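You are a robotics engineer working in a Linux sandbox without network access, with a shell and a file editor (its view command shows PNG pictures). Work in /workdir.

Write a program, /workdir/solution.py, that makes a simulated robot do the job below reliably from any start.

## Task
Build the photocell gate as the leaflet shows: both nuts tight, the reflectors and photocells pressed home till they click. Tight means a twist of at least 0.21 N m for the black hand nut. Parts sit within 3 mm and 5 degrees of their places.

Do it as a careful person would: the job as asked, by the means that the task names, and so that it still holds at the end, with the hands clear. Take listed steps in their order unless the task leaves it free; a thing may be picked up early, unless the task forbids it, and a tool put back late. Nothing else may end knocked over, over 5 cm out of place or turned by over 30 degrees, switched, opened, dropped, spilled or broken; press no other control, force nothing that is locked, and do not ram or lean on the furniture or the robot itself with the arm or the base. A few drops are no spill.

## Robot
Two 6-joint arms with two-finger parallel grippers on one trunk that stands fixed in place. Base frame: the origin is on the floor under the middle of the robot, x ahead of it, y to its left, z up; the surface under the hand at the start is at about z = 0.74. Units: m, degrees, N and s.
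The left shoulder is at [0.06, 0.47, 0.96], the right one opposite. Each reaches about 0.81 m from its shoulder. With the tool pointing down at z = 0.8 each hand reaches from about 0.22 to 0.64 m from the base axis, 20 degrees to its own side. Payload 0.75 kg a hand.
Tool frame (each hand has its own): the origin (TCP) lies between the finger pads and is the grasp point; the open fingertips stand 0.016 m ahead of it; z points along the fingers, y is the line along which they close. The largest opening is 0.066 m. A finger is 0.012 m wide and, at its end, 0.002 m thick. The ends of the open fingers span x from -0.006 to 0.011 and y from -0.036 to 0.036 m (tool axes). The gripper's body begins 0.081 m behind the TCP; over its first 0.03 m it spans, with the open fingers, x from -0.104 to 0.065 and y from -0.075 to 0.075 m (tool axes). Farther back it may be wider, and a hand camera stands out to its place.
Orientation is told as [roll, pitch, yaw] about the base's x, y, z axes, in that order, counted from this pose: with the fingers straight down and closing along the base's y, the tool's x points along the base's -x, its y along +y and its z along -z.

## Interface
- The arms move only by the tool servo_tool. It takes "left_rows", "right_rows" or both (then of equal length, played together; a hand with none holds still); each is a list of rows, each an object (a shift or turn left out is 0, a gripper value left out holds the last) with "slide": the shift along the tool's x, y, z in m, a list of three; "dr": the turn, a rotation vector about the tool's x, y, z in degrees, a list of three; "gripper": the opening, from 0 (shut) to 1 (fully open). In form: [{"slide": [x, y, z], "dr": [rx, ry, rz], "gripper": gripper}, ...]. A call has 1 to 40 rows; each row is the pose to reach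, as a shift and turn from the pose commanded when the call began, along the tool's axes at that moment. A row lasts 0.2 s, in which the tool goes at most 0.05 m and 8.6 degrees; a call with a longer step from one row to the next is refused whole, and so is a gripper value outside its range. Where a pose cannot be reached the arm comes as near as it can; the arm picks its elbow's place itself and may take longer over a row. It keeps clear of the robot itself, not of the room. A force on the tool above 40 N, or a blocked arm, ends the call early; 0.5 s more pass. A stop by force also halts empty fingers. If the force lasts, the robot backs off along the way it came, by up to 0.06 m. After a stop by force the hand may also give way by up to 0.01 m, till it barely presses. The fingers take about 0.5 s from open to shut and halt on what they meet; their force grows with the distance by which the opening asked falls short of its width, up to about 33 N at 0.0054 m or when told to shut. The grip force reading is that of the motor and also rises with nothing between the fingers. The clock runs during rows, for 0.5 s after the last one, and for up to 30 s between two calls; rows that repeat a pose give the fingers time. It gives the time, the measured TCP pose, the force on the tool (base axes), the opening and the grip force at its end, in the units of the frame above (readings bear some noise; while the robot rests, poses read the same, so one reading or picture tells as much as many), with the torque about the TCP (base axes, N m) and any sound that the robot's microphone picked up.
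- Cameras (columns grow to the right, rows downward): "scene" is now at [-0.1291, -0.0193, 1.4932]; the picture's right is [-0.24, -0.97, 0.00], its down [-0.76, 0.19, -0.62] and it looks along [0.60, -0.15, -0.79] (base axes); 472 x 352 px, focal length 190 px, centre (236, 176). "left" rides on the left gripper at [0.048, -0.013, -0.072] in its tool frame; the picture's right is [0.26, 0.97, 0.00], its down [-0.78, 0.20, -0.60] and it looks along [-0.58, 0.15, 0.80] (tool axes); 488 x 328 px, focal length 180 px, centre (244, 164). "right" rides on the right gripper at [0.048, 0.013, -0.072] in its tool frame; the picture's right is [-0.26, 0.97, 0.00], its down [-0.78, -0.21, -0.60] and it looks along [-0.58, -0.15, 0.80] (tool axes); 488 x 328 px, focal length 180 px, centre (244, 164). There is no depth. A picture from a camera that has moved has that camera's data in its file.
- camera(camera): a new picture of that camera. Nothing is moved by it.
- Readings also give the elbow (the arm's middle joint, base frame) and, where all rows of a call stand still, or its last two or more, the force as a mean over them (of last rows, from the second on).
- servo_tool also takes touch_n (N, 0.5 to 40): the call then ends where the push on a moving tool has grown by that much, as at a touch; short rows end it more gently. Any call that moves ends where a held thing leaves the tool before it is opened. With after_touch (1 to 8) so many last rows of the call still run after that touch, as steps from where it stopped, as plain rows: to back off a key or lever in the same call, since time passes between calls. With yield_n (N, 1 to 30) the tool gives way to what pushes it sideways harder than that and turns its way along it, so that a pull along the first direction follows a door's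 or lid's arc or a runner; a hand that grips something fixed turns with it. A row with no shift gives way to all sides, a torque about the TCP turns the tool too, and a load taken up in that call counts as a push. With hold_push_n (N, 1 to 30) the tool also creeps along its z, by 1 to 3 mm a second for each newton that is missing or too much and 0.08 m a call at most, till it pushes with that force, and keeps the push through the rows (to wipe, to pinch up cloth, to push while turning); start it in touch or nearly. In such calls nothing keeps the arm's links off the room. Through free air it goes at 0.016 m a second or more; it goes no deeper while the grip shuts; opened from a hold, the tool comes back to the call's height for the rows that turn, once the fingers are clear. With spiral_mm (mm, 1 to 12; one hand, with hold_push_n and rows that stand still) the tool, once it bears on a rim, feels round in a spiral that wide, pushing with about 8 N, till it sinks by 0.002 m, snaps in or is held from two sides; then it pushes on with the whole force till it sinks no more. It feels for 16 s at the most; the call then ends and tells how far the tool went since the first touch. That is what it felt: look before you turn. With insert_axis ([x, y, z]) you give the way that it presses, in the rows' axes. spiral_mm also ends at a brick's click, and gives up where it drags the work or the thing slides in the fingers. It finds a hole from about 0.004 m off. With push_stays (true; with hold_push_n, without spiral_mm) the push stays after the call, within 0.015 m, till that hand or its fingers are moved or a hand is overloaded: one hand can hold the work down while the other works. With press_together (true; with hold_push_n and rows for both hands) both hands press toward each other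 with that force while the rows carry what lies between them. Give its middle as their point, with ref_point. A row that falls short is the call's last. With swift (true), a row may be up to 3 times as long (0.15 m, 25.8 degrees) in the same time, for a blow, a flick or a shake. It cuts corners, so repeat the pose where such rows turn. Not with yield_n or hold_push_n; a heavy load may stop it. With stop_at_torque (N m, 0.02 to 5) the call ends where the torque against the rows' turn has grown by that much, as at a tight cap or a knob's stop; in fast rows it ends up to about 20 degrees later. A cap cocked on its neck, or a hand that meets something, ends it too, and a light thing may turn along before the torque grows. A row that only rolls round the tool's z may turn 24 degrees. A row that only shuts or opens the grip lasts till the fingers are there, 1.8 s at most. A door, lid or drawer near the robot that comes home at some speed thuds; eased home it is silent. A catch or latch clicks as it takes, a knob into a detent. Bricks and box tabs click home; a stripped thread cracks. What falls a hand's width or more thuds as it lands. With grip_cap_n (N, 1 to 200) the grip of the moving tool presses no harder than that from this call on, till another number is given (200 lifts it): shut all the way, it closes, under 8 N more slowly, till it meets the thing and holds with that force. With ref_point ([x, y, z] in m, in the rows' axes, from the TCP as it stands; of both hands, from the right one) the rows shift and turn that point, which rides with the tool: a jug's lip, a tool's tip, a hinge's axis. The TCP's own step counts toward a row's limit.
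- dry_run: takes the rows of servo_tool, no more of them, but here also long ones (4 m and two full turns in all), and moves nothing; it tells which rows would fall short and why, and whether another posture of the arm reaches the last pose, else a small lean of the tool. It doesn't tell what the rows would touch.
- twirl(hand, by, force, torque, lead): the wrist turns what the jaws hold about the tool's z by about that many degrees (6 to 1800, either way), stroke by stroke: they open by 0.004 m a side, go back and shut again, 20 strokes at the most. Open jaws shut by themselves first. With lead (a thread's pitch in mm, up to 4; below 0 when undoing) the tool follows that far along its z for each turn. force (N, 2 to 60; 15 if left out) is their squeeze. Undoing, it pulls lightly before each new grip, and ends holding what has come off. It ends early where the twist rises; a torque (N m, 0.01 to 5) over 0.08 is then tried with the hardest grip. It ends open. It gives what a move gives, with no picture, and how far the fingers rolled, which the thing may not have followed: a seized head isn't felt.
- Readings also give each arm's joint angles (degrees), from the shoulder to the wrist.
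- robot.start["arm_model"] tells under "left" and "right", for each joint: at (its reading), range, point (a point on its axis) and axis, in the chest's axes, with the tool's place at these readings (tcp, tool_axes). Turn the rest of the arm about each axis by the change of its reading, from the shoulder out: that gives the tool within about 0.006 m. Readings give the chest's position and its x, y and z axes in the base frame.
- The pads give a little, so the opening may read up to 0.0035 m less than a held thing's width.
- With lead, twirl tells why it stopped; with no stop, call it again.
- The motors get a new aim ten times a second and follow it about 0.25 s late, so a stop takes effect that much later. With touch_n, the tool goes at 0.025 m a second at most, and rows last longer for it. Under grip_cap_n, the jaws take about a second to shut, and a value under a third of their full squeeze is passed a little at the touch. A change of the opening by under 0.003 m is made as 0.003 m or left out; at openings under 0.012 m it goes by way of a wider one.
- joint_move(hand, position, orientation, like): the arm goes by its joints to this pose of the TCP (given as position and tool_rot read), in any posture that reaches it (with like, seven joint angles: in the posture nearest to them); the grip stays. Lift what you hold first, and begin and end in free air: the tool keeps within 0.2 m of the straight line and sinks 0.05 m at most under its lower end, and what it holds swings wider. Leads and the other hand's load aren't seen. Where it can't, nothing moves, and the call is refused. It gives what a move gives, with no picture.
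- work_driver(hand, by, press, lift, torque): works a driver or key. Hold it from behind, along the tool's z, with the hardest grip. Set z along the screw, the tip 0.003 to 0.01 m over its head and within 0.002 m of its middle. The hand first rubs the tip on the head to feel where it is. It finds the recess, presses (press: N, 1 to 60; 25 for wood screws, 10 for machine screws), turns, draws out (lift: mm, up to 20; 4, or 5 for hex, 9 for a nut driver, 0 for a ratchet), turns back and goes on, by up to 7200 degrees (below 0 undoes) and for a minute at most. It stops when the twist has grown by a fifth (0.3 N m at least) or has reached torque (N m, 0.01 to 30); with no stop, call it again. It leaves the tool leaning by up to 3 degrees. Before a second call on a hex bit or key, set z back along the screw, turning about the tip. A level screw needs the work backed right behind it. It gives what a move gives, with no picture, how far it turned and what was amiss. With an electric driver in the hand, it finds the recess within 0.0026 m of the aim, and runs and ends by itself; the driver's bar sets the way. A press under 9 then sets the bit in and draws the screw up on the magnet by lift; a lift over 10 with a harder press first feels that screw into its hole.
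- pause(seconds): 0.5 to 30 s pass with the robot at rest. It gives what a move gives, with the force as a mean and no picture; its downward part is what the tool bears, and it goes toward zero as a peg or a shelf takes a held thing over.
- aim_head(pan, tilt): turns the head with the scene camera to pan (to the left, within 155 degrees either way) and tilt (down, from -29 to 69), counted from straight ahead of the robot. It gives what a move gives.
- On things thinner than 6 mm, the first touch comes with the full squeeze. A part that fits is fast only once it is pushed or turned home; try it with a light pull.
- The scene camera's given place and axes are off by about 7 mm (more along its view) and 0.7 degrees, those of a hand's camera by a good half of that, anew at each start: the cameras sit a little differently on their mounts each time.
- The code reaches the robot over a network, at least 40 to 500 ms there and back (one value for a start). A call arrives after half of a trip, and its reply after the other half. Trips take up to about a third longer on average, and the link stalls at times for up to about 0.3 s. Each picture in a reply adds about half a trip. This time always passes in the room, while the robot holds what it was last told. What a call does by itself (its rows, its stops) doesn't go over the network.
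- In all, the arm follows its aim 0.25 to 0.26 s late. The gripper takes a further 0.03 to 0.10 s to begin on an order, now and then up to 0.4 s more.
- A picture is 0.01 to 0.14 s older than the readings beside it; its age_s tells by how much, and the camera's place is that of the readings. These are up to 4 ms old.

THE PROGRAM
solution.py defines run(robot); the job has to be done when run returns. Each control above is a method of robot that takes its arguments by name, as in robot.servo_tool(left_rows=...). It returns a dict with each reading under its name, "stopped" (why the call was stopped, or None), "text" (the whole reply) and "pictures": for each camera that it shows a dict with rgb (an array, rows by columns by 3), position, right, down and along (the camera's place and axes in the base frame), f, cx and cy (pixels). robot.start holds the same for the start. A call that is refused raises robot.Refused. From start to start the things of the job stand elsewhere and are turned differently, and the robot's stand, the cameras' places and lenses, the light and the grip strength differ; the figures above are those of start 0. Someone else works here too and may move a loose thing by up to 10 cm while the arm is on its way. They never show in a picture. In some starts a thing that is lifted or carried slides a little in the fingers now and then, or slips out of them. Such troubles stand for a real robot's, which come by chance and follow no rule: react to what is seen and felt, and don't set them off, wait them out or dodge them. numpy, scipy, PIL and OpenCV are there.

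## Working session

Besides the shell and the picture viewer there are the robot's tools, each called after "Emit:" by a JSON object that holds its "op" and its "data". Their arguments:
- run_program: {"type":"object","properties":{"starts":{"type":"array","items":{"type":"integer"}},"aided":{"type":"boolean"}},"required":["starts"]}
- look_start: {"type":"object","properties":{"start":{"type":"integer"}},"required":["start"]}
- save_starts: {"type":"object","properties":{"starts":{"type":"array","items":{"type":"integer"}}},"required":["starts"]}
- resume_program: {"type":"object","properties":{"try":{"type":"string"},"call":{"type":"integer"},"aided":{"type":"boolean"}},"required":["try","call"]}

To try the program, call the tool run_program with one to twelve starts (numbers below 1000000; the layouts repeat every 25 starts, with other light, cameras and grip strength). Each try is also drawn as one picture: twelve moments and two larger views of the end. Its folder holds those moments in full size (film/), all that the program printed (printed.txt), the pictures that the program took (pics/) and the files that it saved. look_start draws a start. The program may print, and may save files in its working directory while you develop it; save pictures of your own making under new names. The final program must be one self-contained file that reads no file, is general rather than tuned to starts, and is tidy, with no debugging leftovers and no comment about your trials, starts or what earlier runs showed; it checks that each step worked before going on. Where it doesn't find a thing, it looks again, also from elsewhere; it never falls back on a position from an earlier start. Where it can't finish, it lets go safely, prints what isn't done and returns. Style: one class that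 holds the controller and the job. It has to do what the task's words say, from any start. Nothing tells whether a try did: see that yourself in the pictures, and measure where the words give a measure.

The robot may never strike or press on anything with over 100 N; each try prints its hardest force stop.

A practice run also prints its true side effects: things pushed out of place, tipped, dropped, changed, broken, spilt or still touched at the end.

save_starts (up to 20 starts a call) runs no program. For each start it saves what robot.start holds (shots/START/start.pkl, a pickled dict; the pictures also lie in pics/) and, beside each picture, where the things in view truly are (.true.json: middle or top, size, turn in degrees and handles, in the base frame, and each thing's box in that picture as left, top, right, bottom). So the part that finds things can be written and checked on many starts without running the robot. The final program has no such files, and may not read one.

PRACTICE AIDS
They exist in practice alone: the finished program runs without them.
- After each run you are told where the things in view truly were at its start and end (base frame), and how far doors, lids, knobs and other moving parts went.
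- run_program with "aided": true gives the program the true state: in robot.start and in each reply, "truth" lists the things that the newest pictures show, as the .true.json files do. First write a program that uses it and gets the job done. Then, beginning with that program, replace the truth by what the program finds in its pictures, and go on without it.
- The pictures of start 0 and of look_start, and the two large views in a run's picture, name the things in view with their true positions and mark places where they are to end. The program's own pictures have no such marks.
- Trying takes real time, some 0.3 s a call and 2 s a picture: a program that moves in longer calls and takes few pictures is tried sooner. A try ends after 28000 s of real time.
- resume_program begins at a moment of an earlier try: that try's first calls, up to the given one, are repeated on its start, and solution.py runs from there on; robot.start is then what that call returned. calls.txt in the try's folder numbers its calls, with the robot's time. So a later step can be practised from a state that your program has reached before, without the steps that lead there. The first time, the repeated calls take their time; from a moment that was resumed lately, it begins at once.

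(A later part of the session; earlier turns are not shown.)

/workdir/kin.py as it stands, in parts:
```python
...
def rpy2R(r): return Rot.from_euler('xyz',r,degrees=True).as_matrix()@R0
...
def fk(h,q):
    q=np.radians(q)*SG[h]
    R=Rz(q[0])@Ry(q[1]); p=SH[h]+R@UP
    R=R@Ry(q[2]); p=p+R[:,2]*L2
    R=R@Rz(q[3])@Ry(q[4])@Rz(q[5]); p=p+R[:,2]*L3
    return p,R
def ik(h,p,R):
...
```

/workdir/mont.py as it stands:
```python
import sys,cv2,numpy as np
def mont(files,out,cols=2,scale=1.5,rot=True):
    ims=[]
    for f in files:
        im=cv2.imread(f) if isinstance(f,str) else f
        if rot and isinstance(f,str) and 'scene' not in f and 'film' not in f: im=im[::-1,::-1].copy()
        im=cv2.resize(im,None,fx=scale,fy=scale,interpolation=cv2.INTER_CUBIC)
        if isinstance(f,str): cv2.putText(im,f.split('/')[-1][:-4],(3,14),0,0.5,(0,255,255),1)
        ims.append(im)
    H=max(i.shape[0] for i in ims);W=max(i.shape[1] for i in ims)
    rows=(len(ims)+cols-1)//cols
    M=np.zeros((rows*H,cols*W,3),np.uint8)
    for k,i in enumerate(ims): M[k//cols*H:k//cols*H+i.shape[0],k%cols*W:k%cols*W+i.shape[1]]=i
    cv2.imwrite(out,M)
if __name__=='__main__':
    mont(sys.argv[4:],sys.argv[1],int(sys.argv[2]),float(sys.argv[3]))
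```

Emit:
{"op": "run_program", "data": {"starts": [15], "aided": true}}

```text
start 15: the program ran to its end; ended at 244 s after 217 calls; force stops 0; side effects: none; picture: runs/006_start15/film.png
truly, at the start (base frame, m): gate base middle [0.331, 0.11, 0.759], turned 94.0 degrees; gate post middle [0.56, 0.296, 0.816], turned -90.0 degrees; guide block middle [0.425, 0.232, 0.755], turned 159.0 degrees; gate post middle [0.56, 0.244, 0.816], turned -90.0 degrees; guide block middle [0.485, 0.268, 0.755], turned -177.0 degrees; cross bar middle [0.527, 0.071, 0.747], turned 95.0 degrees; black hand nut middle [0.489, -0.098, 0.748], turned 78.0 degrees; black hand nut middle [0.48, -0.383, 0.748], turned -103.0 degrees; barrel photocell middle [0.51, -0.243, 0.783], turned -117.0 degrees; reflector middle [0.445, -0.04, 0.747], turned 143.0 degrees; barrel photocell middle [0.492, -0.317, 0.783], turned 66.0 degrees; reflector middle [0.605, -0.013, 0.747], turned -96.0 degrees; barrel photocell middle [0.449, -0.17, 0.783], turned 32.0 degrees; reflector middle [0.674, -0.369, 0.747], turned -38.0 degrees; leaflet middle [0.76, 0.156, 0.873], turned -88.0 degrees
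truly, at the end (base frame, m): gate base middle [0.331, 0.11, 0.759], turned 94.0 degrees; gate post middle [0.56, 0.296, 0.816], turned -90.0 degrees; guide block middle [0.425, 0.232, 0.755], turned 159.0 degrees; gate post middle [0.56, 0.244, 0.816], turned -90.0 degrees; guide block middle [0.485, 0.268, 0.755], turned -177.0 degrees; cross bar middle [0.527, 0.071, 0.747], turned 95.0 degrees; black hand nut middle [0.489, -0.098, 0.748], turned 78.0 degrees; black hand nut middle [0.48, -0.383, 0.748], turned -103.0 degrees; barrel photocell middle [0.51, -0.243, 0.783], turned -117.0 degrees; reflector middle [0.445, -0.04, 0.747], turned 143.0 degrees; barrel photocell middle [0.492, -0.317, 0.783], turned 66.0 degrees; barrel photocell middle [0.449, -0.17, 0.783], turned 32.0 degrees; reflector middle [0.674, -0.369, 0.747], turned -38.0 degrees
 [-0.06, 0.05, -0.11]
right_gripper_width: 0.0661
right_grasp_force: 0.1
right_joint angles: [22.7, -6.1, 0.0, 109.9, 0.1, 77.5, 22.4]
right_elbow: [0.0851, -0.4589, 1.265]
chest position: [0.0, 0.0002, 0.96]
chest axes: [[1.0, 0.0, 0.0], [0.0, 1.0, 0.0], [0.0, 0.0, 1.0]]
head pan, tilt: [8.0, 60.2]
: [-0.04, 0.05, -0.08]
right_gripper_width: 0.0661
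right_grasp_force: 0.1
right_joint angles: [22.6, -6.2, 0.0, 110.0, 0.2, 77.4, 22.2]
right_elbow: [0.0849, -0.46, 1.2651]
chest position: [0.0, 0.0002, 0.96]
chest axes: [[1.0, 0.0, 0.0], [0.0, 1.0, 0.0], [0.0, 0.0, 1.0]]
head pan, tilt: [8.0, 60.2]
UNREACHABLE left [ 0.34464585 -0.01057743  0.86999674] None
UNREACHABLE right [0.34047052 0.06644083 0.85780945] None
UNREACHABLE right [0.32090962 0.12484951 0.86434827] None
```

```bash
cd /workdir; ls runs runs/*15/
```

```text
runs:
002_start1
004_start9
005_start9
006_start15

runs/006_start15/:
calls.txt
film
film.png
log.pkl
pics
printed.txt
solution.py
```

```bash
cd /workdir; cat > an1.py <<'E'
import pickle,numpy as np
from kin import *
np.set_printoptions(linewidth=200,suppress=True,precision=2)
L=pickle.load(open('runs/006_start15/log.pkl','rb'))
def jac(h,q):
    p,R=fk(h,q);J=np.zeros((6,6))
    for j in range(6):
        d=np.zeros(6);d[j]=1e-3;p2,R2=fk(h,q+d)
        J[:3,j]=(p2-p)/np.radians(1e-3);J[3:,j]=Rot.from_matrix(R2@R.T).as_rotvec()/np.radians(1e-3)
    return J
prev=None
for e in L:
    h=e['h'];s=e['state']
    qc=ik(h,*e['cmd']); q=np.delete(s[h+'_joint angles'],2)
    qi=ik(h,s[h+'_position'],rpy2R(s[h+'_tool_rot']))
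    tau=jac(h,q).T@np.r_[s[h+'_ft_force'],s[h+'_torque']]
    print(h[0],e['tag'],s['time'],'dq',q-prev if prev is not None else '','err',qc-q,'tau',tau)
    prev=q
E
python3 an1.py | cut -c1-190 | head -125
```

```text
r jm 1.6 dq  err [-0.22 -1.18 -0.03 -0.1  -0.1   0.08] tau [ 0.17 -0.   -2.47  0.17 -1.56  0.11]
l jm 2.7 dq [ 28.5  31.5 -17.8  -0.1 -14.6  19.2] err [ 0.14 -0.3  -0.09 -0.   -0.01 -0.26] tau [-0.25 -1.49 -1.63  0.   -0.48  0.09]
l ramp 3.6 dq [ 0.   0.2  0.1  0.2 -0.1 -0.2] err [ 0.34 -0.3  -0.39  0.    0.29  0.14] tau [-0.35 -1.27 -0.62 -0.13  0.08  0.06]
l ramp 4.4 dq [0.2 0.1 0.  0.2 0.2 0.1] err [ 0.34 -0.2  -0.59  0.    0.29  0.24] tau [-0.28 -0.45  0.19 -0.27  0.27 -0.11]
l ramp 5.3 dq [0.2 0.3 0.  0.2 0.2 0.2] err [ 0.34 -0.3  -0.79 -0.    0.29  0.24] tau [-0.46 -0.23  1.37 -0.35  1.03 -0.11]
l ramp 6.1 dq [0.2 0.3 0.  0.1 0.7 0.2] err [ 0.34 -0.4  -0.99  0.1  -0.21  0.24] tau [-0.22  1.05  3.73 -0.28  2.15 -0.12]
l ramp 7.0 dq [ 0.2  0.1 -0.1  0.  -0.1  0.2] err [ 0.34 -0.3  -1.09  0.3   0.09  0.24] tau [ 0.06  0.06  2.44 -0.12  1.78 -0.1 ]
l ramp 7.8 dq [ 0.2  0.4 -0.5  0.4  0.6  0.2] err [ 0.34 -0.5  -0.79  0.1  -0.31  0.24] tau [-0.21  0.85  3.54 -0.2   2.1  -0.06]
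l ramp 8.7 dq [ 0.3  0.2 -0.2  0.1  0.   0.2] err [ 0.24 -0.5  -0.79  0.2  -0.11  0.24] tau [-0.37  1.    3.92 -0.3   2.26 -0.09]
l ramp 9.5 dq [0.2 0.  0.  0.  0.  0.2] err [ 0.24 -0.3  -0.99  0.4   0.09  0.24] tau [-0.5   0.5   2.67 -0.41  1.72 -0.1 ]
l ramp 10.4 dq [ 0.1  0.4 -0.3  0.5  0.5  0. ] err [ 0.34 -0.5  -0.89  0.1  -0.21  0.44] tau [-0.68  1.06  3.55 -0.45  2.02 -0.08]
l ramp 11.2 dq [ 0.3  0.  -0.1  0.   0.   0.2] err [ 0.24 -0.3  -0.99  0.3  -0.01  0.44] tau [-0.06  0.56  2.92 -0.23  1.89 -0.13]
l ramp 12.1 dq [ 0.   0.2 -0.1  0.3 -0.1  0.4] err [ 0.04 -0.7  -0.69 -0.2  -0.11 -0.16] tau [-0.14  0.64  1.32 -0.07  0.68  0.05]
l ramp 12.9 dq [ 0.   0.   0.  -0.1 -0.3 -0.4] err [-0.16 -0.9  -0.49 -0.3  -0.01  0.04] tau [-0.06 -0.19 -0.63  0.12 -0.29  0.11]
l ramp 13.8 dq [-0.1  0.   0.  -0.2  0.  -0.2] err [-0.26 -1.1  -0.29 -0.3  -0.21  0.04] tau [-0.12  0.52  0.53  0.02  0.1   0.09]
l ramp 14.6 dq [-0.1  0.   0.  -0.3 -0.2 -0.2] err [-0.36 -1.3  -0.09 -0.2  -0.21  0.04] tau [ 0.63 -0.4  -1.37  0.42 -0.79  0.12]
l ramp 15.5 dq [-0.3  0.   0.1  0.  -0.3 -0.2] err [-0.26 -1.5   0.01 -0.4  -0.11  0.04] tau [ 0.04 -0.52 -2.9   0.22 -1.77  0.13]
l ramp 16.3 dq [-0.1  0.   0.3 -0.5 -0.5 -0.2] err [-0.36 -1.7  -0.09 -0.1   0.19  0.04] tau [ 0.17 -0.46 -3.46  0.16 -2.2  -0.01]
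l ramp 17.2 dq [-0.2  0.   0.1 -0.1 -0.1  0. ] err [-0.36 -1.9   0.01 -0.2   0.09 -0.16] tau [ 0.33 -0.03 -3.22  0.29 -2.26  0.11]
l ramp 17.9 dq [-0.4 -0.1  0.   0.   0.1 -0.3] err [-0.16 -2.    0.21 -0.4  -0.21 -0.06] tau [ 0.06 -0.09 -3.44  0.15 -2.47  0.13]
l ramp 18.8 dq [ 0.  -0.3  0.2 -0.6 -0.1  0. ] err [-0.36 -1.9   0.21  0.   -0.31 -0.26] tau [ 0.19  0.06 -3.38  0.14 -2.36  0.03]
l ramp 19.6 dq [-0.3 -0.1  0.2  0.  -0.2 -0.1] err [-0.26 -2.    0.21 -0.2  -0.31 -0.36] tau [ 0.71 -0.15 -3.7   0.41 -2.5   0.11]
l ramp 20.5 dq [-0.2 -0.4  0.5 -0.2 -0.5 -0.7] err [-0.26 -1.8  -0.09 -0.2  -0.01  0.14] tau [ 0.54 -0.53 -3.81  0.36 -2.4   0.11]
l ramp 21.3 dq [-0.2 -0.2  0.1  0.  -0.1 -0.2] err [-0.26 -1.8   0.01 -0.4  -0.11  0.14] tau [ 0.08  0.55 -2.95  0.18 -2.39  0.13]
l ramp 22.2 dq [-0.2 -0.2  0.2 -0.5  0.   0. ] err [-0.26 -1.8   0.01 -0.1  -0.31 -0.06] tau [ 0.85 -0.13 -3.5   0.46 -2.35  0.09]
l ramp 23.0 dq [-0.2 -0.1  0.   0.  -0.1 -0.2] err [-0.26 -1.9   0.21 -0.3  -0.41 -0.06] tau [ 0.4  -0.17 -3.61  0.33 -2.39  0.13]
l ramp 23.9 dq [-0.1 -0.1  0.1 -0.5 -0.1  0. ] err [-0.36 -2.    0.31  0.   -0.51 -0.26] tau [ 0.13  0.18 -3.24  0.17 -2.32  0.11]
l ramp 24.7 dq [-0.2 -0.5  0.8 -0.2 -0.9 -0.2] err [-0.36 -1.7  -0.29  0.    0.19 -0.26] tau [ 0.36 -0.33 -3.74  0.27 -2.41  0.13]
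l ramp 25.8 dq [-0.2 -0.1  0.   0.   0.  -0.2] err [-0.36 -1.8  -0.09 -0.2  -0.01 -0.26] tau [ 0.76  0.35 -2.49  0.42 -1.95  0.15]
l ramp 26.6 dq [-0.2 -0.2  0.1 -0.4 -0.1 -0.1] err [-0.36 -1.8   0.01 -0.   -0.11 -0.36] tau [ 0.49  0.13 -3.25  0.31 -2.26  0.11]
l ramp 27.5 dq [-0.2 -0.1  0.   0.   0.  -0.1] err [-0.36 -1.9   0.21 -0.2  -0.31 -0.46] tau [ 0.35  0.2  -2.46  0.24 -1.79  0.11]
l ramp 28.3 dq [-0.1 -0.2  0.2 -0.4 -0.1 -0.6] err [-0.46 -1.9   0.21  0.   -0.41 -0.06] tau [ 0.09 -0.08 -3.42  0.12 -2.28  0.1 ]
l ramp 29.2 dq [ 0.   0.   0.1  0.  -0.1  0.1] err [-0.26 -1.7  -0.09  0.2  -0.11  0.04] tau [ 0.16 -0.21 -3.52 -0.02 -2.28 -0.06]
l ramp 29.9 dq [ 0.  -0.1  0.   0.4  0.1  0.2] err [-0.06 -1.4  -0.29 -0.   -0.01  0.04] tau [ 0.02 -0.04 -1.69 -0.1  -1.21 -0.05]
l ramp 30.8 dq [0.  0.  0.  0.  0.  0.2] err [ 0.14 -1.2  -0.49  0.2   0.19  0.04] tau [-0.13  0.36 -0.64 -0.19 -0.65 -0.12]
l ramp 31.6 dq [0.  0.  0.  0.3 0.  0. ] err [ 0.34 -1.   -0.69  0.1   0.39  0.24] tau [-0.5   0.29 -0.14 -0.32 -0.29 -0.07]
l ramp 32.5 dq [0.2 0.  0.  0.1 0.6 0.3] err [ 0.34 -0.8  -0.89  0.2  -0.01  0.14] tau [-0.45  1.54  3.29 -0.25  1.61 -0.1 ]
l ramp 33.3 dq [0.2 0.  0.  0.3 0.  0.1] err [ 0.34 -0.6  -1.09  0.1   0.19  0.24] tau [-0.32  0.65  1.88 -0.22  1.08 -0.08]
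l ramp 34.4 dq [0.3 0.  0.  0.  0.  0.4] err [ 0.24 -0.4  -1.29  0.3   0.39  0.04] tau [-0.28  0.65  2.48 -0.27  1.41 -0.15]
l ramp 35.2 dq [ 0.1  0.  -0.1  0.3  0.2  0. ] err [ 0.34 -0.2  -1.39  0.2   0.39  0.24] tau [-0.2   0.46  3.07 -0.19  1.99 -0.12]
l ramp 36.1 dq [ 0.3  0.3 -0.3  0.   0.4  0.4] err [ 0.24 -0.3  -1.29  0.4   0.19  0.04] tau [-0.16  0.5   3.32 -0.18  2.11 -0.13]
l ramp 36.9 dq [ 0.1  0.4 -0.7  0.5  0.7  0. ] err [ 0.34 -0.5  -0.79  0.1  -0.31  0.24] tau [-0.56  1.04  3.93 -0.34  2.25 -0.09]
l ramp 37.8 dq [ 0.3  0.1 -0.1  0.   0.   0.2] err [ 0.24 -0.4  -0.89  0.3  -0.11  0.24] tau [-0.17  0.53  2.64 -0.23  1.71 -0.13]
l ramp 38.7 dq [ 0.2  0.4 -0.2  0.5  0.3  0.2] err [ 0.24 -0.6  -0.89  0.   -0.21  0.24] tau [-0.02  0.97  3.24 -0.06  1.86  0.  ]
l ramp 39.6 dq [0.  0.  0.  0.1 0.  0.1] err [ 0.44 -0.4  -1.09  0.1  -0.01  0.34] tau [-0.14  1.06  3.61 -0.25  2.03 -0.13]
l ramp 40.4 dq [ 0.4  0.  -0.1  0.   0.1  0.3] err [ 0.24 -0.2  -1.19  0.3   0.09  0.24] tau [-0.24  1.21  3.85 -0.25  2.15 -0.12]
l ramp 41.4 dq [ 0.   0.4 -0.4  0.5  0.5  0.1] err [ 0.44 -0.4  -0.99  0.   -0.21  0.34] tau [-0.17  0.9   3.57 -0.18  2.06 -0.03]
l mv 42.2 dq [-0.1  0.1 -0.1 -1.  -0.7 -0.3] err [-0.46 -1.5   0.11  0.   -0.51 -0.36] tau [ 0.34  0.06 -1.3   0.29 -0.83  0.13]
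l rand 42.9 dq [-0.2 -0.1  0.6  0.  -0.7 -0.2] err [-0.13 -1.53  0.15  0.1  -0.35  0.2 ] tau [ 0.1  -0.88 -3.23  0.07 -1.86  0.01]
l rand 44.3 dq [ 0.8  0.  -0.2 -1.2 -0.6 -0.1] err [ 0.24 -0.45 -0.99 -0.07  0.17 -0.02] tau [-0.4   0.04  1.98 -0.06  1.46  0.1 ]
l rand 45.1 dq [-3.4  0.1 -0.5  0.4  0.4 -0.4] err [ 0.02 -1.72 -1.03  0.07 -0.16  0.02] tau [-0.16  2.53  2.17  0.03  0.43  0.11]
l rand 46.5 dq [ 2.6 -0.1  0.1  2.3  0.   0.4] err [ 0.15 -0.36 -0.02 -0.13 -0.28  0.29] tau [-0.4  -1.47 -1.4  -0.3  -0.36 -0.12]
l rand 47.3 dq [ 0.3  0.  -0.1 -2.1  0.5  0. ] err [ 0.34 -1.31 -0.53 -0.32 -0.57  0.16] tau [-0.13  1.78  2.6   0.01  1.03  0.01]
l rand 48.7 dq [-1.1  0.  -0.1  1.   0.3  0.3] err [-0.47 -1.61  0.15  0.14 -0.2  -0.  ] tau [ 0.6  -0.22 -2.42  0.12 -1.61 -0.09]
l rand 49.5 dq [ 0.  -0.1  1.2  0.8 -1.6  0.9] err [-0.11 -1.43 -0.1   0.29 -0.07  0.25] tau [ 0.19 -0.51 -3.3  -0.08 -2.06 -0.17]
l rand 50.9 dq [ 1.7  0.   0.  -1.3  3.   0.6] err [ 0.19 -0.52 -0.62 -0.21 -0.35  0.1 ] tau [-0.1   0.71  2.77 -0.07  1.64 -0.08]
l rand 51.7 dq [ 0.3  0.3  0.  -0.8 -1.5 -0.8] err [ 0.34 -0.29 -0.53 -0.31 -0.32 -0.4 ] tau [-0.49 -0.02  1.44 -0.08  1.07  0.09]
l rand 53.0 dq [-2.6  0.   0.   1.3 -1.1 -1.4] err [-0.15 -1.21 -0.46  0.3  -0.39 -0.32] tau [ 0.15  0.07 -0.92  0.09 -0.61  0.08]
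l rand 53.9 dq [ 0.3 -1.2  0.8 -0.7  1.1  0. ] err [ 0.4  -1.57  0.05 -0.2   0.02  0.08] tau [-0.76  0.19 -3.1  -0.26 -2.32 -0.  ]
l rand 55.3 dq [ 2.   1.2 -0.1 -1.7 -0.2  0.7] err [ 0.42 -0.28 -0.95 -0.2  -0.06  0.32] tau [-0.19  0.73  3.53 -0.03  2.11 -0.06]
l rand 56.1 dq [ 0.  -0.4  0.1  0.4 -0.5  0.5] err [-0.16 -1.82  0.13  0.28 -0.27  0.08] tau [ 0.25 -0.34 -3.57 -0.12 -2.33 -0.15]
l rand 57.5 dq [-0.8  1.1 -0.6  0.9  0.2 -1.9] err [-0.31 -0.3  -0.9   0.07 -0.19 -0.05] tau [0.03 0.43 3.22 0.11 2.13 0.1 ]
l rand 58.3 dq [-1.4  0.1  0.   1.9 -0.2  2.3] err [-0.24 -1.77 -0.51  0.09 -0.37  0.43] tau [ 0.44  1.54  0.99  0.02  0.09 -0.11]
l rand 59.7 dq [ 0.7 -0.1 -0.2 -1.5  0.3 -0.6] err [ 0.23 -1.67 -1.06  0.01  0.19 -0.25] tau [-0.26  2.36  1.11  0.07 -0.15  0.13]
l rand 60.5 dq [ 0.1 -0.8 -0.3 -0.2  0.2 -0.1] err [ 0.3  -1.74 -1.12 -0.06  0.09 -0.16] tau [-0.04  2.4   1.75  0.1   0.15  0.1 ]
l rand 61.8 dq [ 0.  -0.3  0.1  0.  -0.3 -0.1] err [ 0.17 -1.63 -0.34 -0.01 -0.1  -0.21] tau [-0.23  0.93 -0.52  0.   -0.81  0.03]
l rand 62.6 dq [-0.4  0.  -0.1  0.6 -0.1 -0.3] err [-0.26 -1.05 -0.82 -0.06  0.26 -0.08] tau [ 0.09  0.65 -0.08  0.02 -0.28  0.02]
l rand 64.0 dq [0.7 0.  0.1 0.1 0.4 0.1] err [ 0.22 -1.5  -0.12  0.09  0.23  0.21] tau [-0.23 -0.15 -2.58 -0.29 -1.8  -0.17]
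l rand 64.8 dq [ 0.   0.  -0.1 -0.3  0.1 -0.4] err [ 0.26 -0.86 -0.56 -0.47 -0.26 -0.17] tau [-0.52  0.65  3.34 -0.04  1.99  0.13]
l rand 66.2 dq [-0.3  0.  -0.1 -0.3 -0.5 -0.1] err [-0.33 -1.1  -0.72 -0.01 -0.13  0.35] tau [ 0.27  1.08  1.49  0.12  0.57 -0.  ]
l rand 67.0 dq [0.1 0.  0.  0.7 0.9 0.4] err [ 0.28 -0.67 -0.49  0.12 -0.05  0.3 ] tau [-0.37 -0.14  0.97 -0.32  0.68 -0.13]
l rand 68.4 dq [-0.4  0.   0.   0.  -0.7  0. ] err [-0.41 -0.71 -0.35 -0.13  0.24 -0.01] tau [-0.   -1.14 -1.58  0.12 -0.57  0.07]
l rand 69.2 dq [ 0.3  0.  -0.3 -0.1  0.   0. ] err [ 0.37 -1.34 -0.95 -0.24 -0.23  0.27] tau [-0.17  1.32  1.69 -0.17  0.69 -0.09]
l rand 70.5 dq [ 0.   0.   0.  -0.3  0.2 -0.4] err [ 0.12 -1.17 -0.53 -0.1  -0.12 -0.35] tau [-0.04  0.7   0.47  0.09 -0.03  0.09]
l rand 71.3 dq [ 0.   0.   0.  -0.8  0.   0.1] err [ 0.36 -1.24 -0.66 -0.06  0.09  0.02] tau [-0.15  0.52  0.13 -0.01 -0.2  -0.03]
l rand 72.7 dq [ 0.1  0.   0.8  0.5 -0.1  0. ] err [-0.07 -1.3  -0.26  0.38  0.02 -0.45] tau [-0.03 -0.65 -3.46  0.01 -2.1   0.06]
l rand 73.5 dq [0.3 0.  0.  0.5 0.4 0. ] err [ 0.5  -0.83 -0.56 -0.08 -0.04  0.29] tau [-0.44  0.27  0.45 -0.22  0.12  0.03]
l rand 74.9 dq [ 0.1  0.  -0.5  0.5 -1.  -0.1] err [-0.01 -1.26 -1.08 -0.19 -0.18  0.14] tau [0.01 1.95 1.41 0.04 0.27 0.  ]
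l far 76.7 dq [  9.4  -1.3  -6.  -18.9   9.1  34.1] err [ 0.29 -1.17 -0.65 -0.55 -0.1   0.49] tau [-0.71  1.88  2.84  0.23  1.16 -0.08]
l far 80.2 dq [  0.1  23.2 -44.9  17.3  21.3 -83.2] err [-0.18 -0.37 -1.37  0.06  0.3  -0.07] tau [0.07 2.02 4.74 0.03 4.11 0.07]
l far 84.1 dq [-5.4  1.3 16.7  2.7 -4.7 85.8] err [-0.35 -0.58 -0.39 -0.15  0.11  0.35] tau [ 0.01 -0.84  0.49 -0.1   0.84 -0.08]
l far 87.2 dq [ -3.5   2.7  -9.2  13.5  -0.5 -64.1] err [-0.32 -0.64 -0.74  0.25  0.42 -0.05] tau [-0.37 -1.57 -2.33  0.14 -1.5   0.06]
l far 90.7 dq [ -0.5  -9.6  29.3   7.9 -18.9  71.7] err [-0.18 -2.03  0.03  0.11 -0.24  0.61] tau [-1.08 -0.26 -3.58  0.09 -2.65 -0.06]
l far 93.6 dq [  1.9 -23.5  33.  -43.1 -25.4 -16.3] err [ 0.3  -1.37 -0.25 -0.3  -0.09  0.16] tau [ 0.17  0.27 -3.02 -0.2  -1.81  0.03]
l far 95.3 dq [ 3.8  3.7 -2.  -9.5 -0.7 -7.3] err [ 0.19 -0.09 -1.57  0.1   0.26 -0.81] tau [-1.18  0.19  3.03  0.3   1.93  0.13]
l far 99.1 dq [-25.9  -9.2   7.9  62.3   3.2   6.7] err [-0.34 -1.38  0.2   0.43 -0.39  0.11] tau [-0.47  0.33 -2.43  0.17 -1.63 -0.13]
l far 102.4 dq [ 23.8  -1.3   3.5 -64.4   6.5  14.9] err [ 0.58 -0.26  0.01 -0.43  0.26  0.7 ] tau [-0.47 -1.4  -1.63 -0.58 -0.3  -0.03]
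l far 104.5 dq [-13.6   5.1  -2.9  26.8  -8.3 -13.5] err [-0.17 -0.24 -0.78 -0.07 -0.01  0.06] tau [0.25 0.25 2.48 0.23 1.49 0.08]
l far 106.6 dq [  9.7  16.2 -34.3  21.9  18.7   2.2] err [ 0.09 -0.25 -0.82  0.48 -0.23 -0.05] tau [ 1.    0.9   3.79 -0.3   2.39 -0.14]
l far 111.1 dq [ -13.4  -31.9   39.8   11.2  -19.4 -135.4] err [-0.42 -1.38  0.03  0.34  0.32 -0.52] tau [-0.42 -0.08 -2.66  0.29 -1.58 -0.  ]
l far 115.8 dq [  8.   38.5 -64.3 -15.4  57.1 138. ] err [-0.31 -0.61 -0.84  0.2  -0.04  0.45] tau [ 0.91  1.36  4.1  -0.18  2.89 -0.06]
l far 117.7 dq [ -0.2 -25.2  47.5 -19.  -29.2  -5.5] err [ 0.46 -1.44 -0.5  -0.16  0.33  0.31] tau [ 0.17  0.05 -3.14 -0.07 -2.06 -0.05]
l far 120.0 dq [ 13.2  19.3 -26.9  10.6 -16.  -21.6] err [-0.09 -0.88 -0.35  0.01 -0.61 -0.17] tau [ 0.12  1.21  4.14 -0.06  2.68  0.02]
l far 122.1 dq [-23.2  -7.7   8.3  16.   26.1 -21.3] err [-0.09 -1.92  0.25  0.2  -0.04 -0.37] tau [-0.83  0.44 -2.77  0.08 -2.37  0.1 ]
l far 126.0 dq [  6.6 -14.   25.5 -28.8 -28.  -72.1] err [ 0.36 -1.56  0.23 -0.09 -0.43 -0.26] tau [-0.3  -0.04 -2.9  -0.15 -1.84  0.13]
l far 128.8 dq [ 0.6  5.  -5.2 20.8 -2.3 36.9] err [ 0.28 -0.42 -0.86  0.36 -0.11  0.05] tau [ 0.02  0.87  2.96 -0.42  1.63 -0.14]
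l far 131.7 dq [  3.1 -13.5  17.6 -28.8 -11.7  82. ] err [ 0.55 -1.21 -0.06 -0.49  0.16  0.75] tau [-0.12  0.16 -2.7  -0.29 -1.56 -0.01]
l far 135.9 dq [ 13.5  25.9 -44.2  14.6  20.4 -98. ] err [ 0.5  -0.61 -0.65 -0.07 -0.33 -0.03] tau [-0.72  0.9   3.98 -0.2   2.54  0.04]
l far 141.1 dq [ -1.2  10.7  -6.5  -1.   -2.6 135.1] err [-0.22 -0.56 -0.9  -0.15 -0.13  0.39] tau [ 0.56  0.79  3.7   0.07  2.46 -0.15]
l far 143.9 dq [ -2.2  -0.1 -12.6  10.8  17.9 -66.6] err [-0.24 -0.56 -1.41  0.09  0.12 -0.19] tau [1.15 1.1  2.6  0.21 1.85 0.03]
l far 146.1 dq [-10.7 -24.7  51.6  -6.6 -41.1  -3. ] err [-0.4  -1.42  0.19  0.21 -0.57 -0.39] tau [ 0.06  0.26 -2.96  0.1  -1.69  0.04]
l far 149.6 dq [ 12.5  28.2 -48.8  -7.1  46.9 -56.6] err [ 0.23 -0.39 -1.33  0.02  0.13 -0.38] tau [-0.42  1.31  3.65  0.13  2.49  0.1 ]
l far 151.7 dq [-7.6 -9.1 15.3 14.6  1.  19. ] err [-0.4  -2.01  0.29  0.2  -0.15  0.19] tau [ 0.01 -0.6  -3.65  0.16 -2.52 -0.1 ]
l far 154.6 dq [-16.3 -21.5  45.6  13.3 -47.4 -83.4] err [-0.12 -1.22  0.09  0.58 -0.11 -0.64] tau [-0.29  0.46 -2.61  0.23 -1.48  0.06]
l far 156.9 dq [ 17.9  11.4 -20.1 -32.6  22.1  75.3] err [ 0.41 -0.45 -0.85 -0.09 -0.05  0.45] tau [-0.22  0.51  3.35  0.18  1.89 -0.07]
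l far 159.4 dq [-23.3 -13.   22.4  40.6 -26.5 -25. ] err [-0.27 -1.23 -0.05  0.22 -0.08 -0.27] tau [ 0.23  0.19 -2.79  0.38 -1.27  0.02]
l far 161.5 dq [ 15.3  13.7 -42.4 -27.5  55.5  36.2] err [ 0.19 -0.44 -1.06  0.09  0.29  0.22] tau [ 0.43  0.64  3.36  0.17  2.02 -0.1 ]
l far 165.2 dq [ 10.2   3.9  12.6 -17.7 -19.4 103.5] err [ 0.37 -0.48 -0.02 -0.14 -0.22  0.25] tau [-0.49 -0.66  0.18 -0.2   0.35 -0.06]
l far 169.7 dq [   8.8    9.6  -21.3   -1.4  -21.  -102.8] err [-0.37 -0.8  -0.68  0.07 -0.24  0.07] tau [-0.26  0.72  3.81  0.28  2.41  0.04]
l far 173.8 dq [-29.8 -30.8  37.5  26.2   6.4  53.1] err [-0.26 -1.56  0.21  0.25 -0.16  0.43] tau [ 0.13 -0.22 -3.32  0.2  -2.   -0.05]
l far 175.9 dq [ 2.   6.7 -6.9  5.1 17.  24.5] err [ 0.39 -0.2  -1.07  0.28  0.17  0.37] tau [ 0.19  0.51  2.91 -0.46  1.57 -0.08]
l far 180.6 dq [ 14.9  -2.1   6.8 -22.6 -32.2 -91.1] err [ 0.22 -1.37  0.03  0.18 -0.36 -0.19] tau [ 0.02  0.22 -2.67 -0.07 -1.53  0.03]
l far 182.5 dq [ -1.5   1.1  -8.8   6.6  19.6 -26.4] err [-0.19 -0.18 -0.99  0.14 -0.38 -0.32] tau [-0.02  0.93  3.64  0.08  1.94  0.1 ]
l mv 185.6 dq [-25.8 -20.3   4.9   1.   21.5  55.4] err [-0.32 -0.98 -1.13 -0.    0.1   0.18] tau [ 0.11  1.39  1.65 -0.06  0.13 -0.11]
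r mv 188.2 dq [ 41.6  39.1 -35.7  -4.2 -13.    3.9] err [ 0.11 -0.97 -0.31 -0.39 -0.16 -0.01] tau [-0.36  1.42  3.9   0.18  2.45  0.14]
r far 189.8 dq [ -2.7   8.7  -0.8   3.4 -14.6 -16.6] err [-0.11 -0.83 -0.27  0.22 -0.7  -0.5 ] tau [0.01 0.71 3.61 0.05 2.53 0.1 ]
r far 191.4 dq [-2.  -7.1  7.3  1.  -5.4  2.8] err [-0.01 -2.66  1.06 -0.03 -1.16  0.56] tau [ 0.27  0.53 -3.28 -0.11 -2.3  -0.16]
r far 193.1 dq [  3.6   3.4 -13.9  -1.1  19.   19.4] err [ 0.26 -0.65 -0.76  0.02 -0.29  0.44] tau [-0.63  1.05  3.81 -0.31  2.65 -0.14]
r far 196.3 dq [ -2.5   7.   -0.9   1.1   3.  -74. ] err [-0.31 -0.41 -0.8  -0.23 -0.04 -0.07] tau [0.42 0.81 3.03 0.17 2.12 0.11]
r far 198.9 dq [ -2.9 -15.2  27.8   2.  -32.7  32.9] err [-0.14 -1.85 -0.28 -0.54 -0.09  0.94] tau [-0.01  0.76 -2.94  0.   -1.84 -0.06]
r far 202.2 dq [  2.8  14.  -21.6  -2.3  17.7  79. ] err [ 0.15 -0.5  -1.02 -0.15 -0.04  0.77] tau [-0.17  0.57  3.47 -0.22  2.34 -0.17]
r far 204.7 dq [  0.8  -6.8  10.9  -1.  -10.9 -42.5] err [ 0.24 -2.13 -0.06  0.12 -0.28 -0.59] tau [-0.18  0.61 -3.05  0.04 -2.09  0.1 ]
r far 206.2 dq [  4.   13.3 -31.8   0.   27.8   8.7] err [-0.07 -0.12 -2.51  0.01  1.2   0.07] tau [ 0.15  1.96  4.58 -0.09  3.43 -0.16]
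r far 208.3 dq [ -3.3 -12.6  26.6   0.1 -21.8 -35.9] err [-0.23 -2.15  0.01  0.07 -0.43 -0.37] tau [ 0.73  0.34 -3.24  0.2  -2.31  0.04]
r far 210.4 dq [  0.8  17.5 -33.9   0.3  22.3  29.4] err [ 0.34 -0.7  -0.94 -0.11 -0.06  0.55] tau [-0.37  1.8   4.4  -0.22  3.63 -0.09]
```

```bash
cd /workdir; F=($(ls runs/006_start15/pics/*.png | grep -v 000_)); echo ${#F[@]}; python3 mont.py /tmp/m.png 3 1.3 ${F[0]} ${F[@]:25:8} ${F[@]:62:3}
```

```text
80
```

View /tmp/m.png

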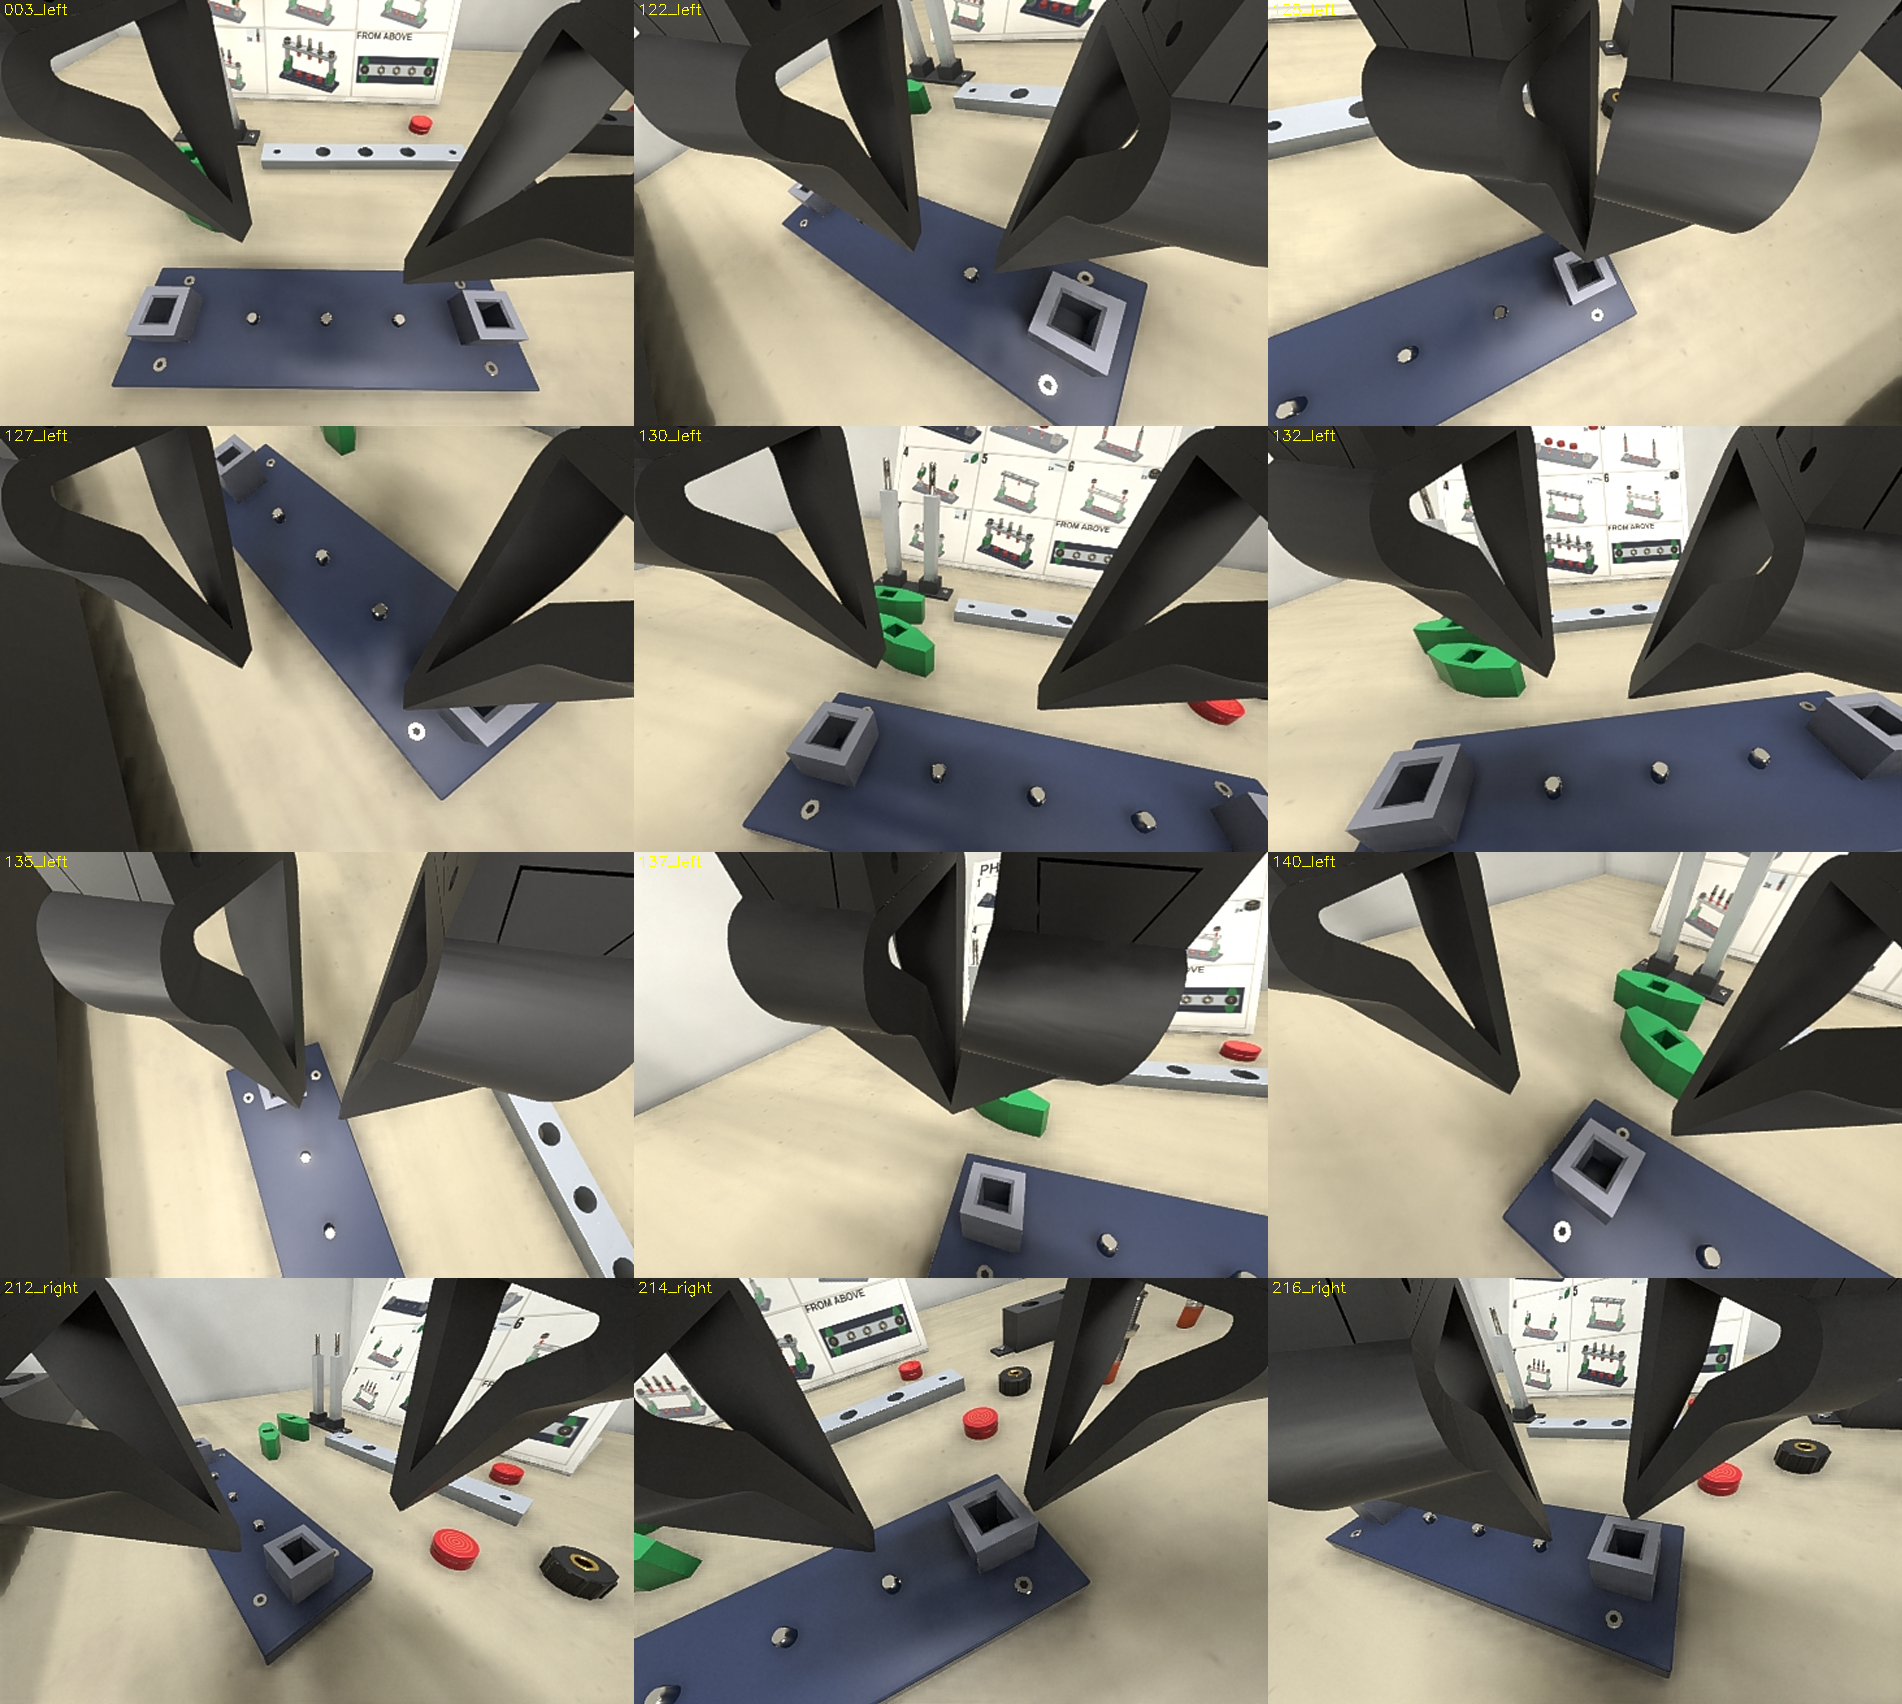

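```bash
cd /workdir; cat > an2.py <<'E'
import pickle,numpy as np,cv2
L=[e for e in pickle.load(open('runs/006_start15/log.pkl','rb')) if 'pic' in e]
ims=[]
for w in (0.066,0.033,0.0165,0.0):
    S=[e for e in L if e['cam']=='left' and e['tag']=='far' and abs(e['state']['left_gripper_width']-w)<0.004]
    print(w,[e['state']['left_gripper_width'] for e in S])
    m=np.max([e['pic']['rgb'] for e in S],0) 
    m=(255*(m/255.)**0.6).astype(np.uint8)[::-1,::-1,::-1][:240]
    m=cv2.resize(m,None,fx=3.5,fy=3.5,interpolation=cv2.INTER_CUBIC)
    for x in range(0,488,20):
        cv2.line(m,(int(x*3.5),0),(int(x*3.5),8),(0,255,255),1); cv2.putText(m,str(x),(int(x*3.5),20),0,0.4,(0,255,255),1)
        for y in range(0,240,20): cv2.circle(m,(int(x*3.5),int(y*3.5)),1,(0,0,255),-1)
    for y in range(0,240,20): cv2.putText(m,str(y),(0,int(y*3.5)),0,0.4,(0,255,255),1)
    ims.append(m)
cv2.imwrite('/tmp/m.png',np.vstack(ims[:2])); cv2.imwrite('/tmp/m2.png',np.vstack(ims[2:]))
E
python3 an2.py
```

```text
0.066 [0.0661, 0.0661, 0.0661, 0.0661, 0.0658, 0.0658, 0.0661, 0.0661, 0.0661, 0.0661, 0.0661, 0.0661, 0.0661, 0.0661, 0.0661]
0.033 [0.033, 0.033, 0.0328, 0.033, 0.033, 0.033, 0.033]
0.0165 [0.016, 0.0168, 0.016, 0.0171, 0.0171, 0.0171]
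0.0 [0.0, 0.0, 0.0, 0.0, 0.0, 0.0, 0.0]
```

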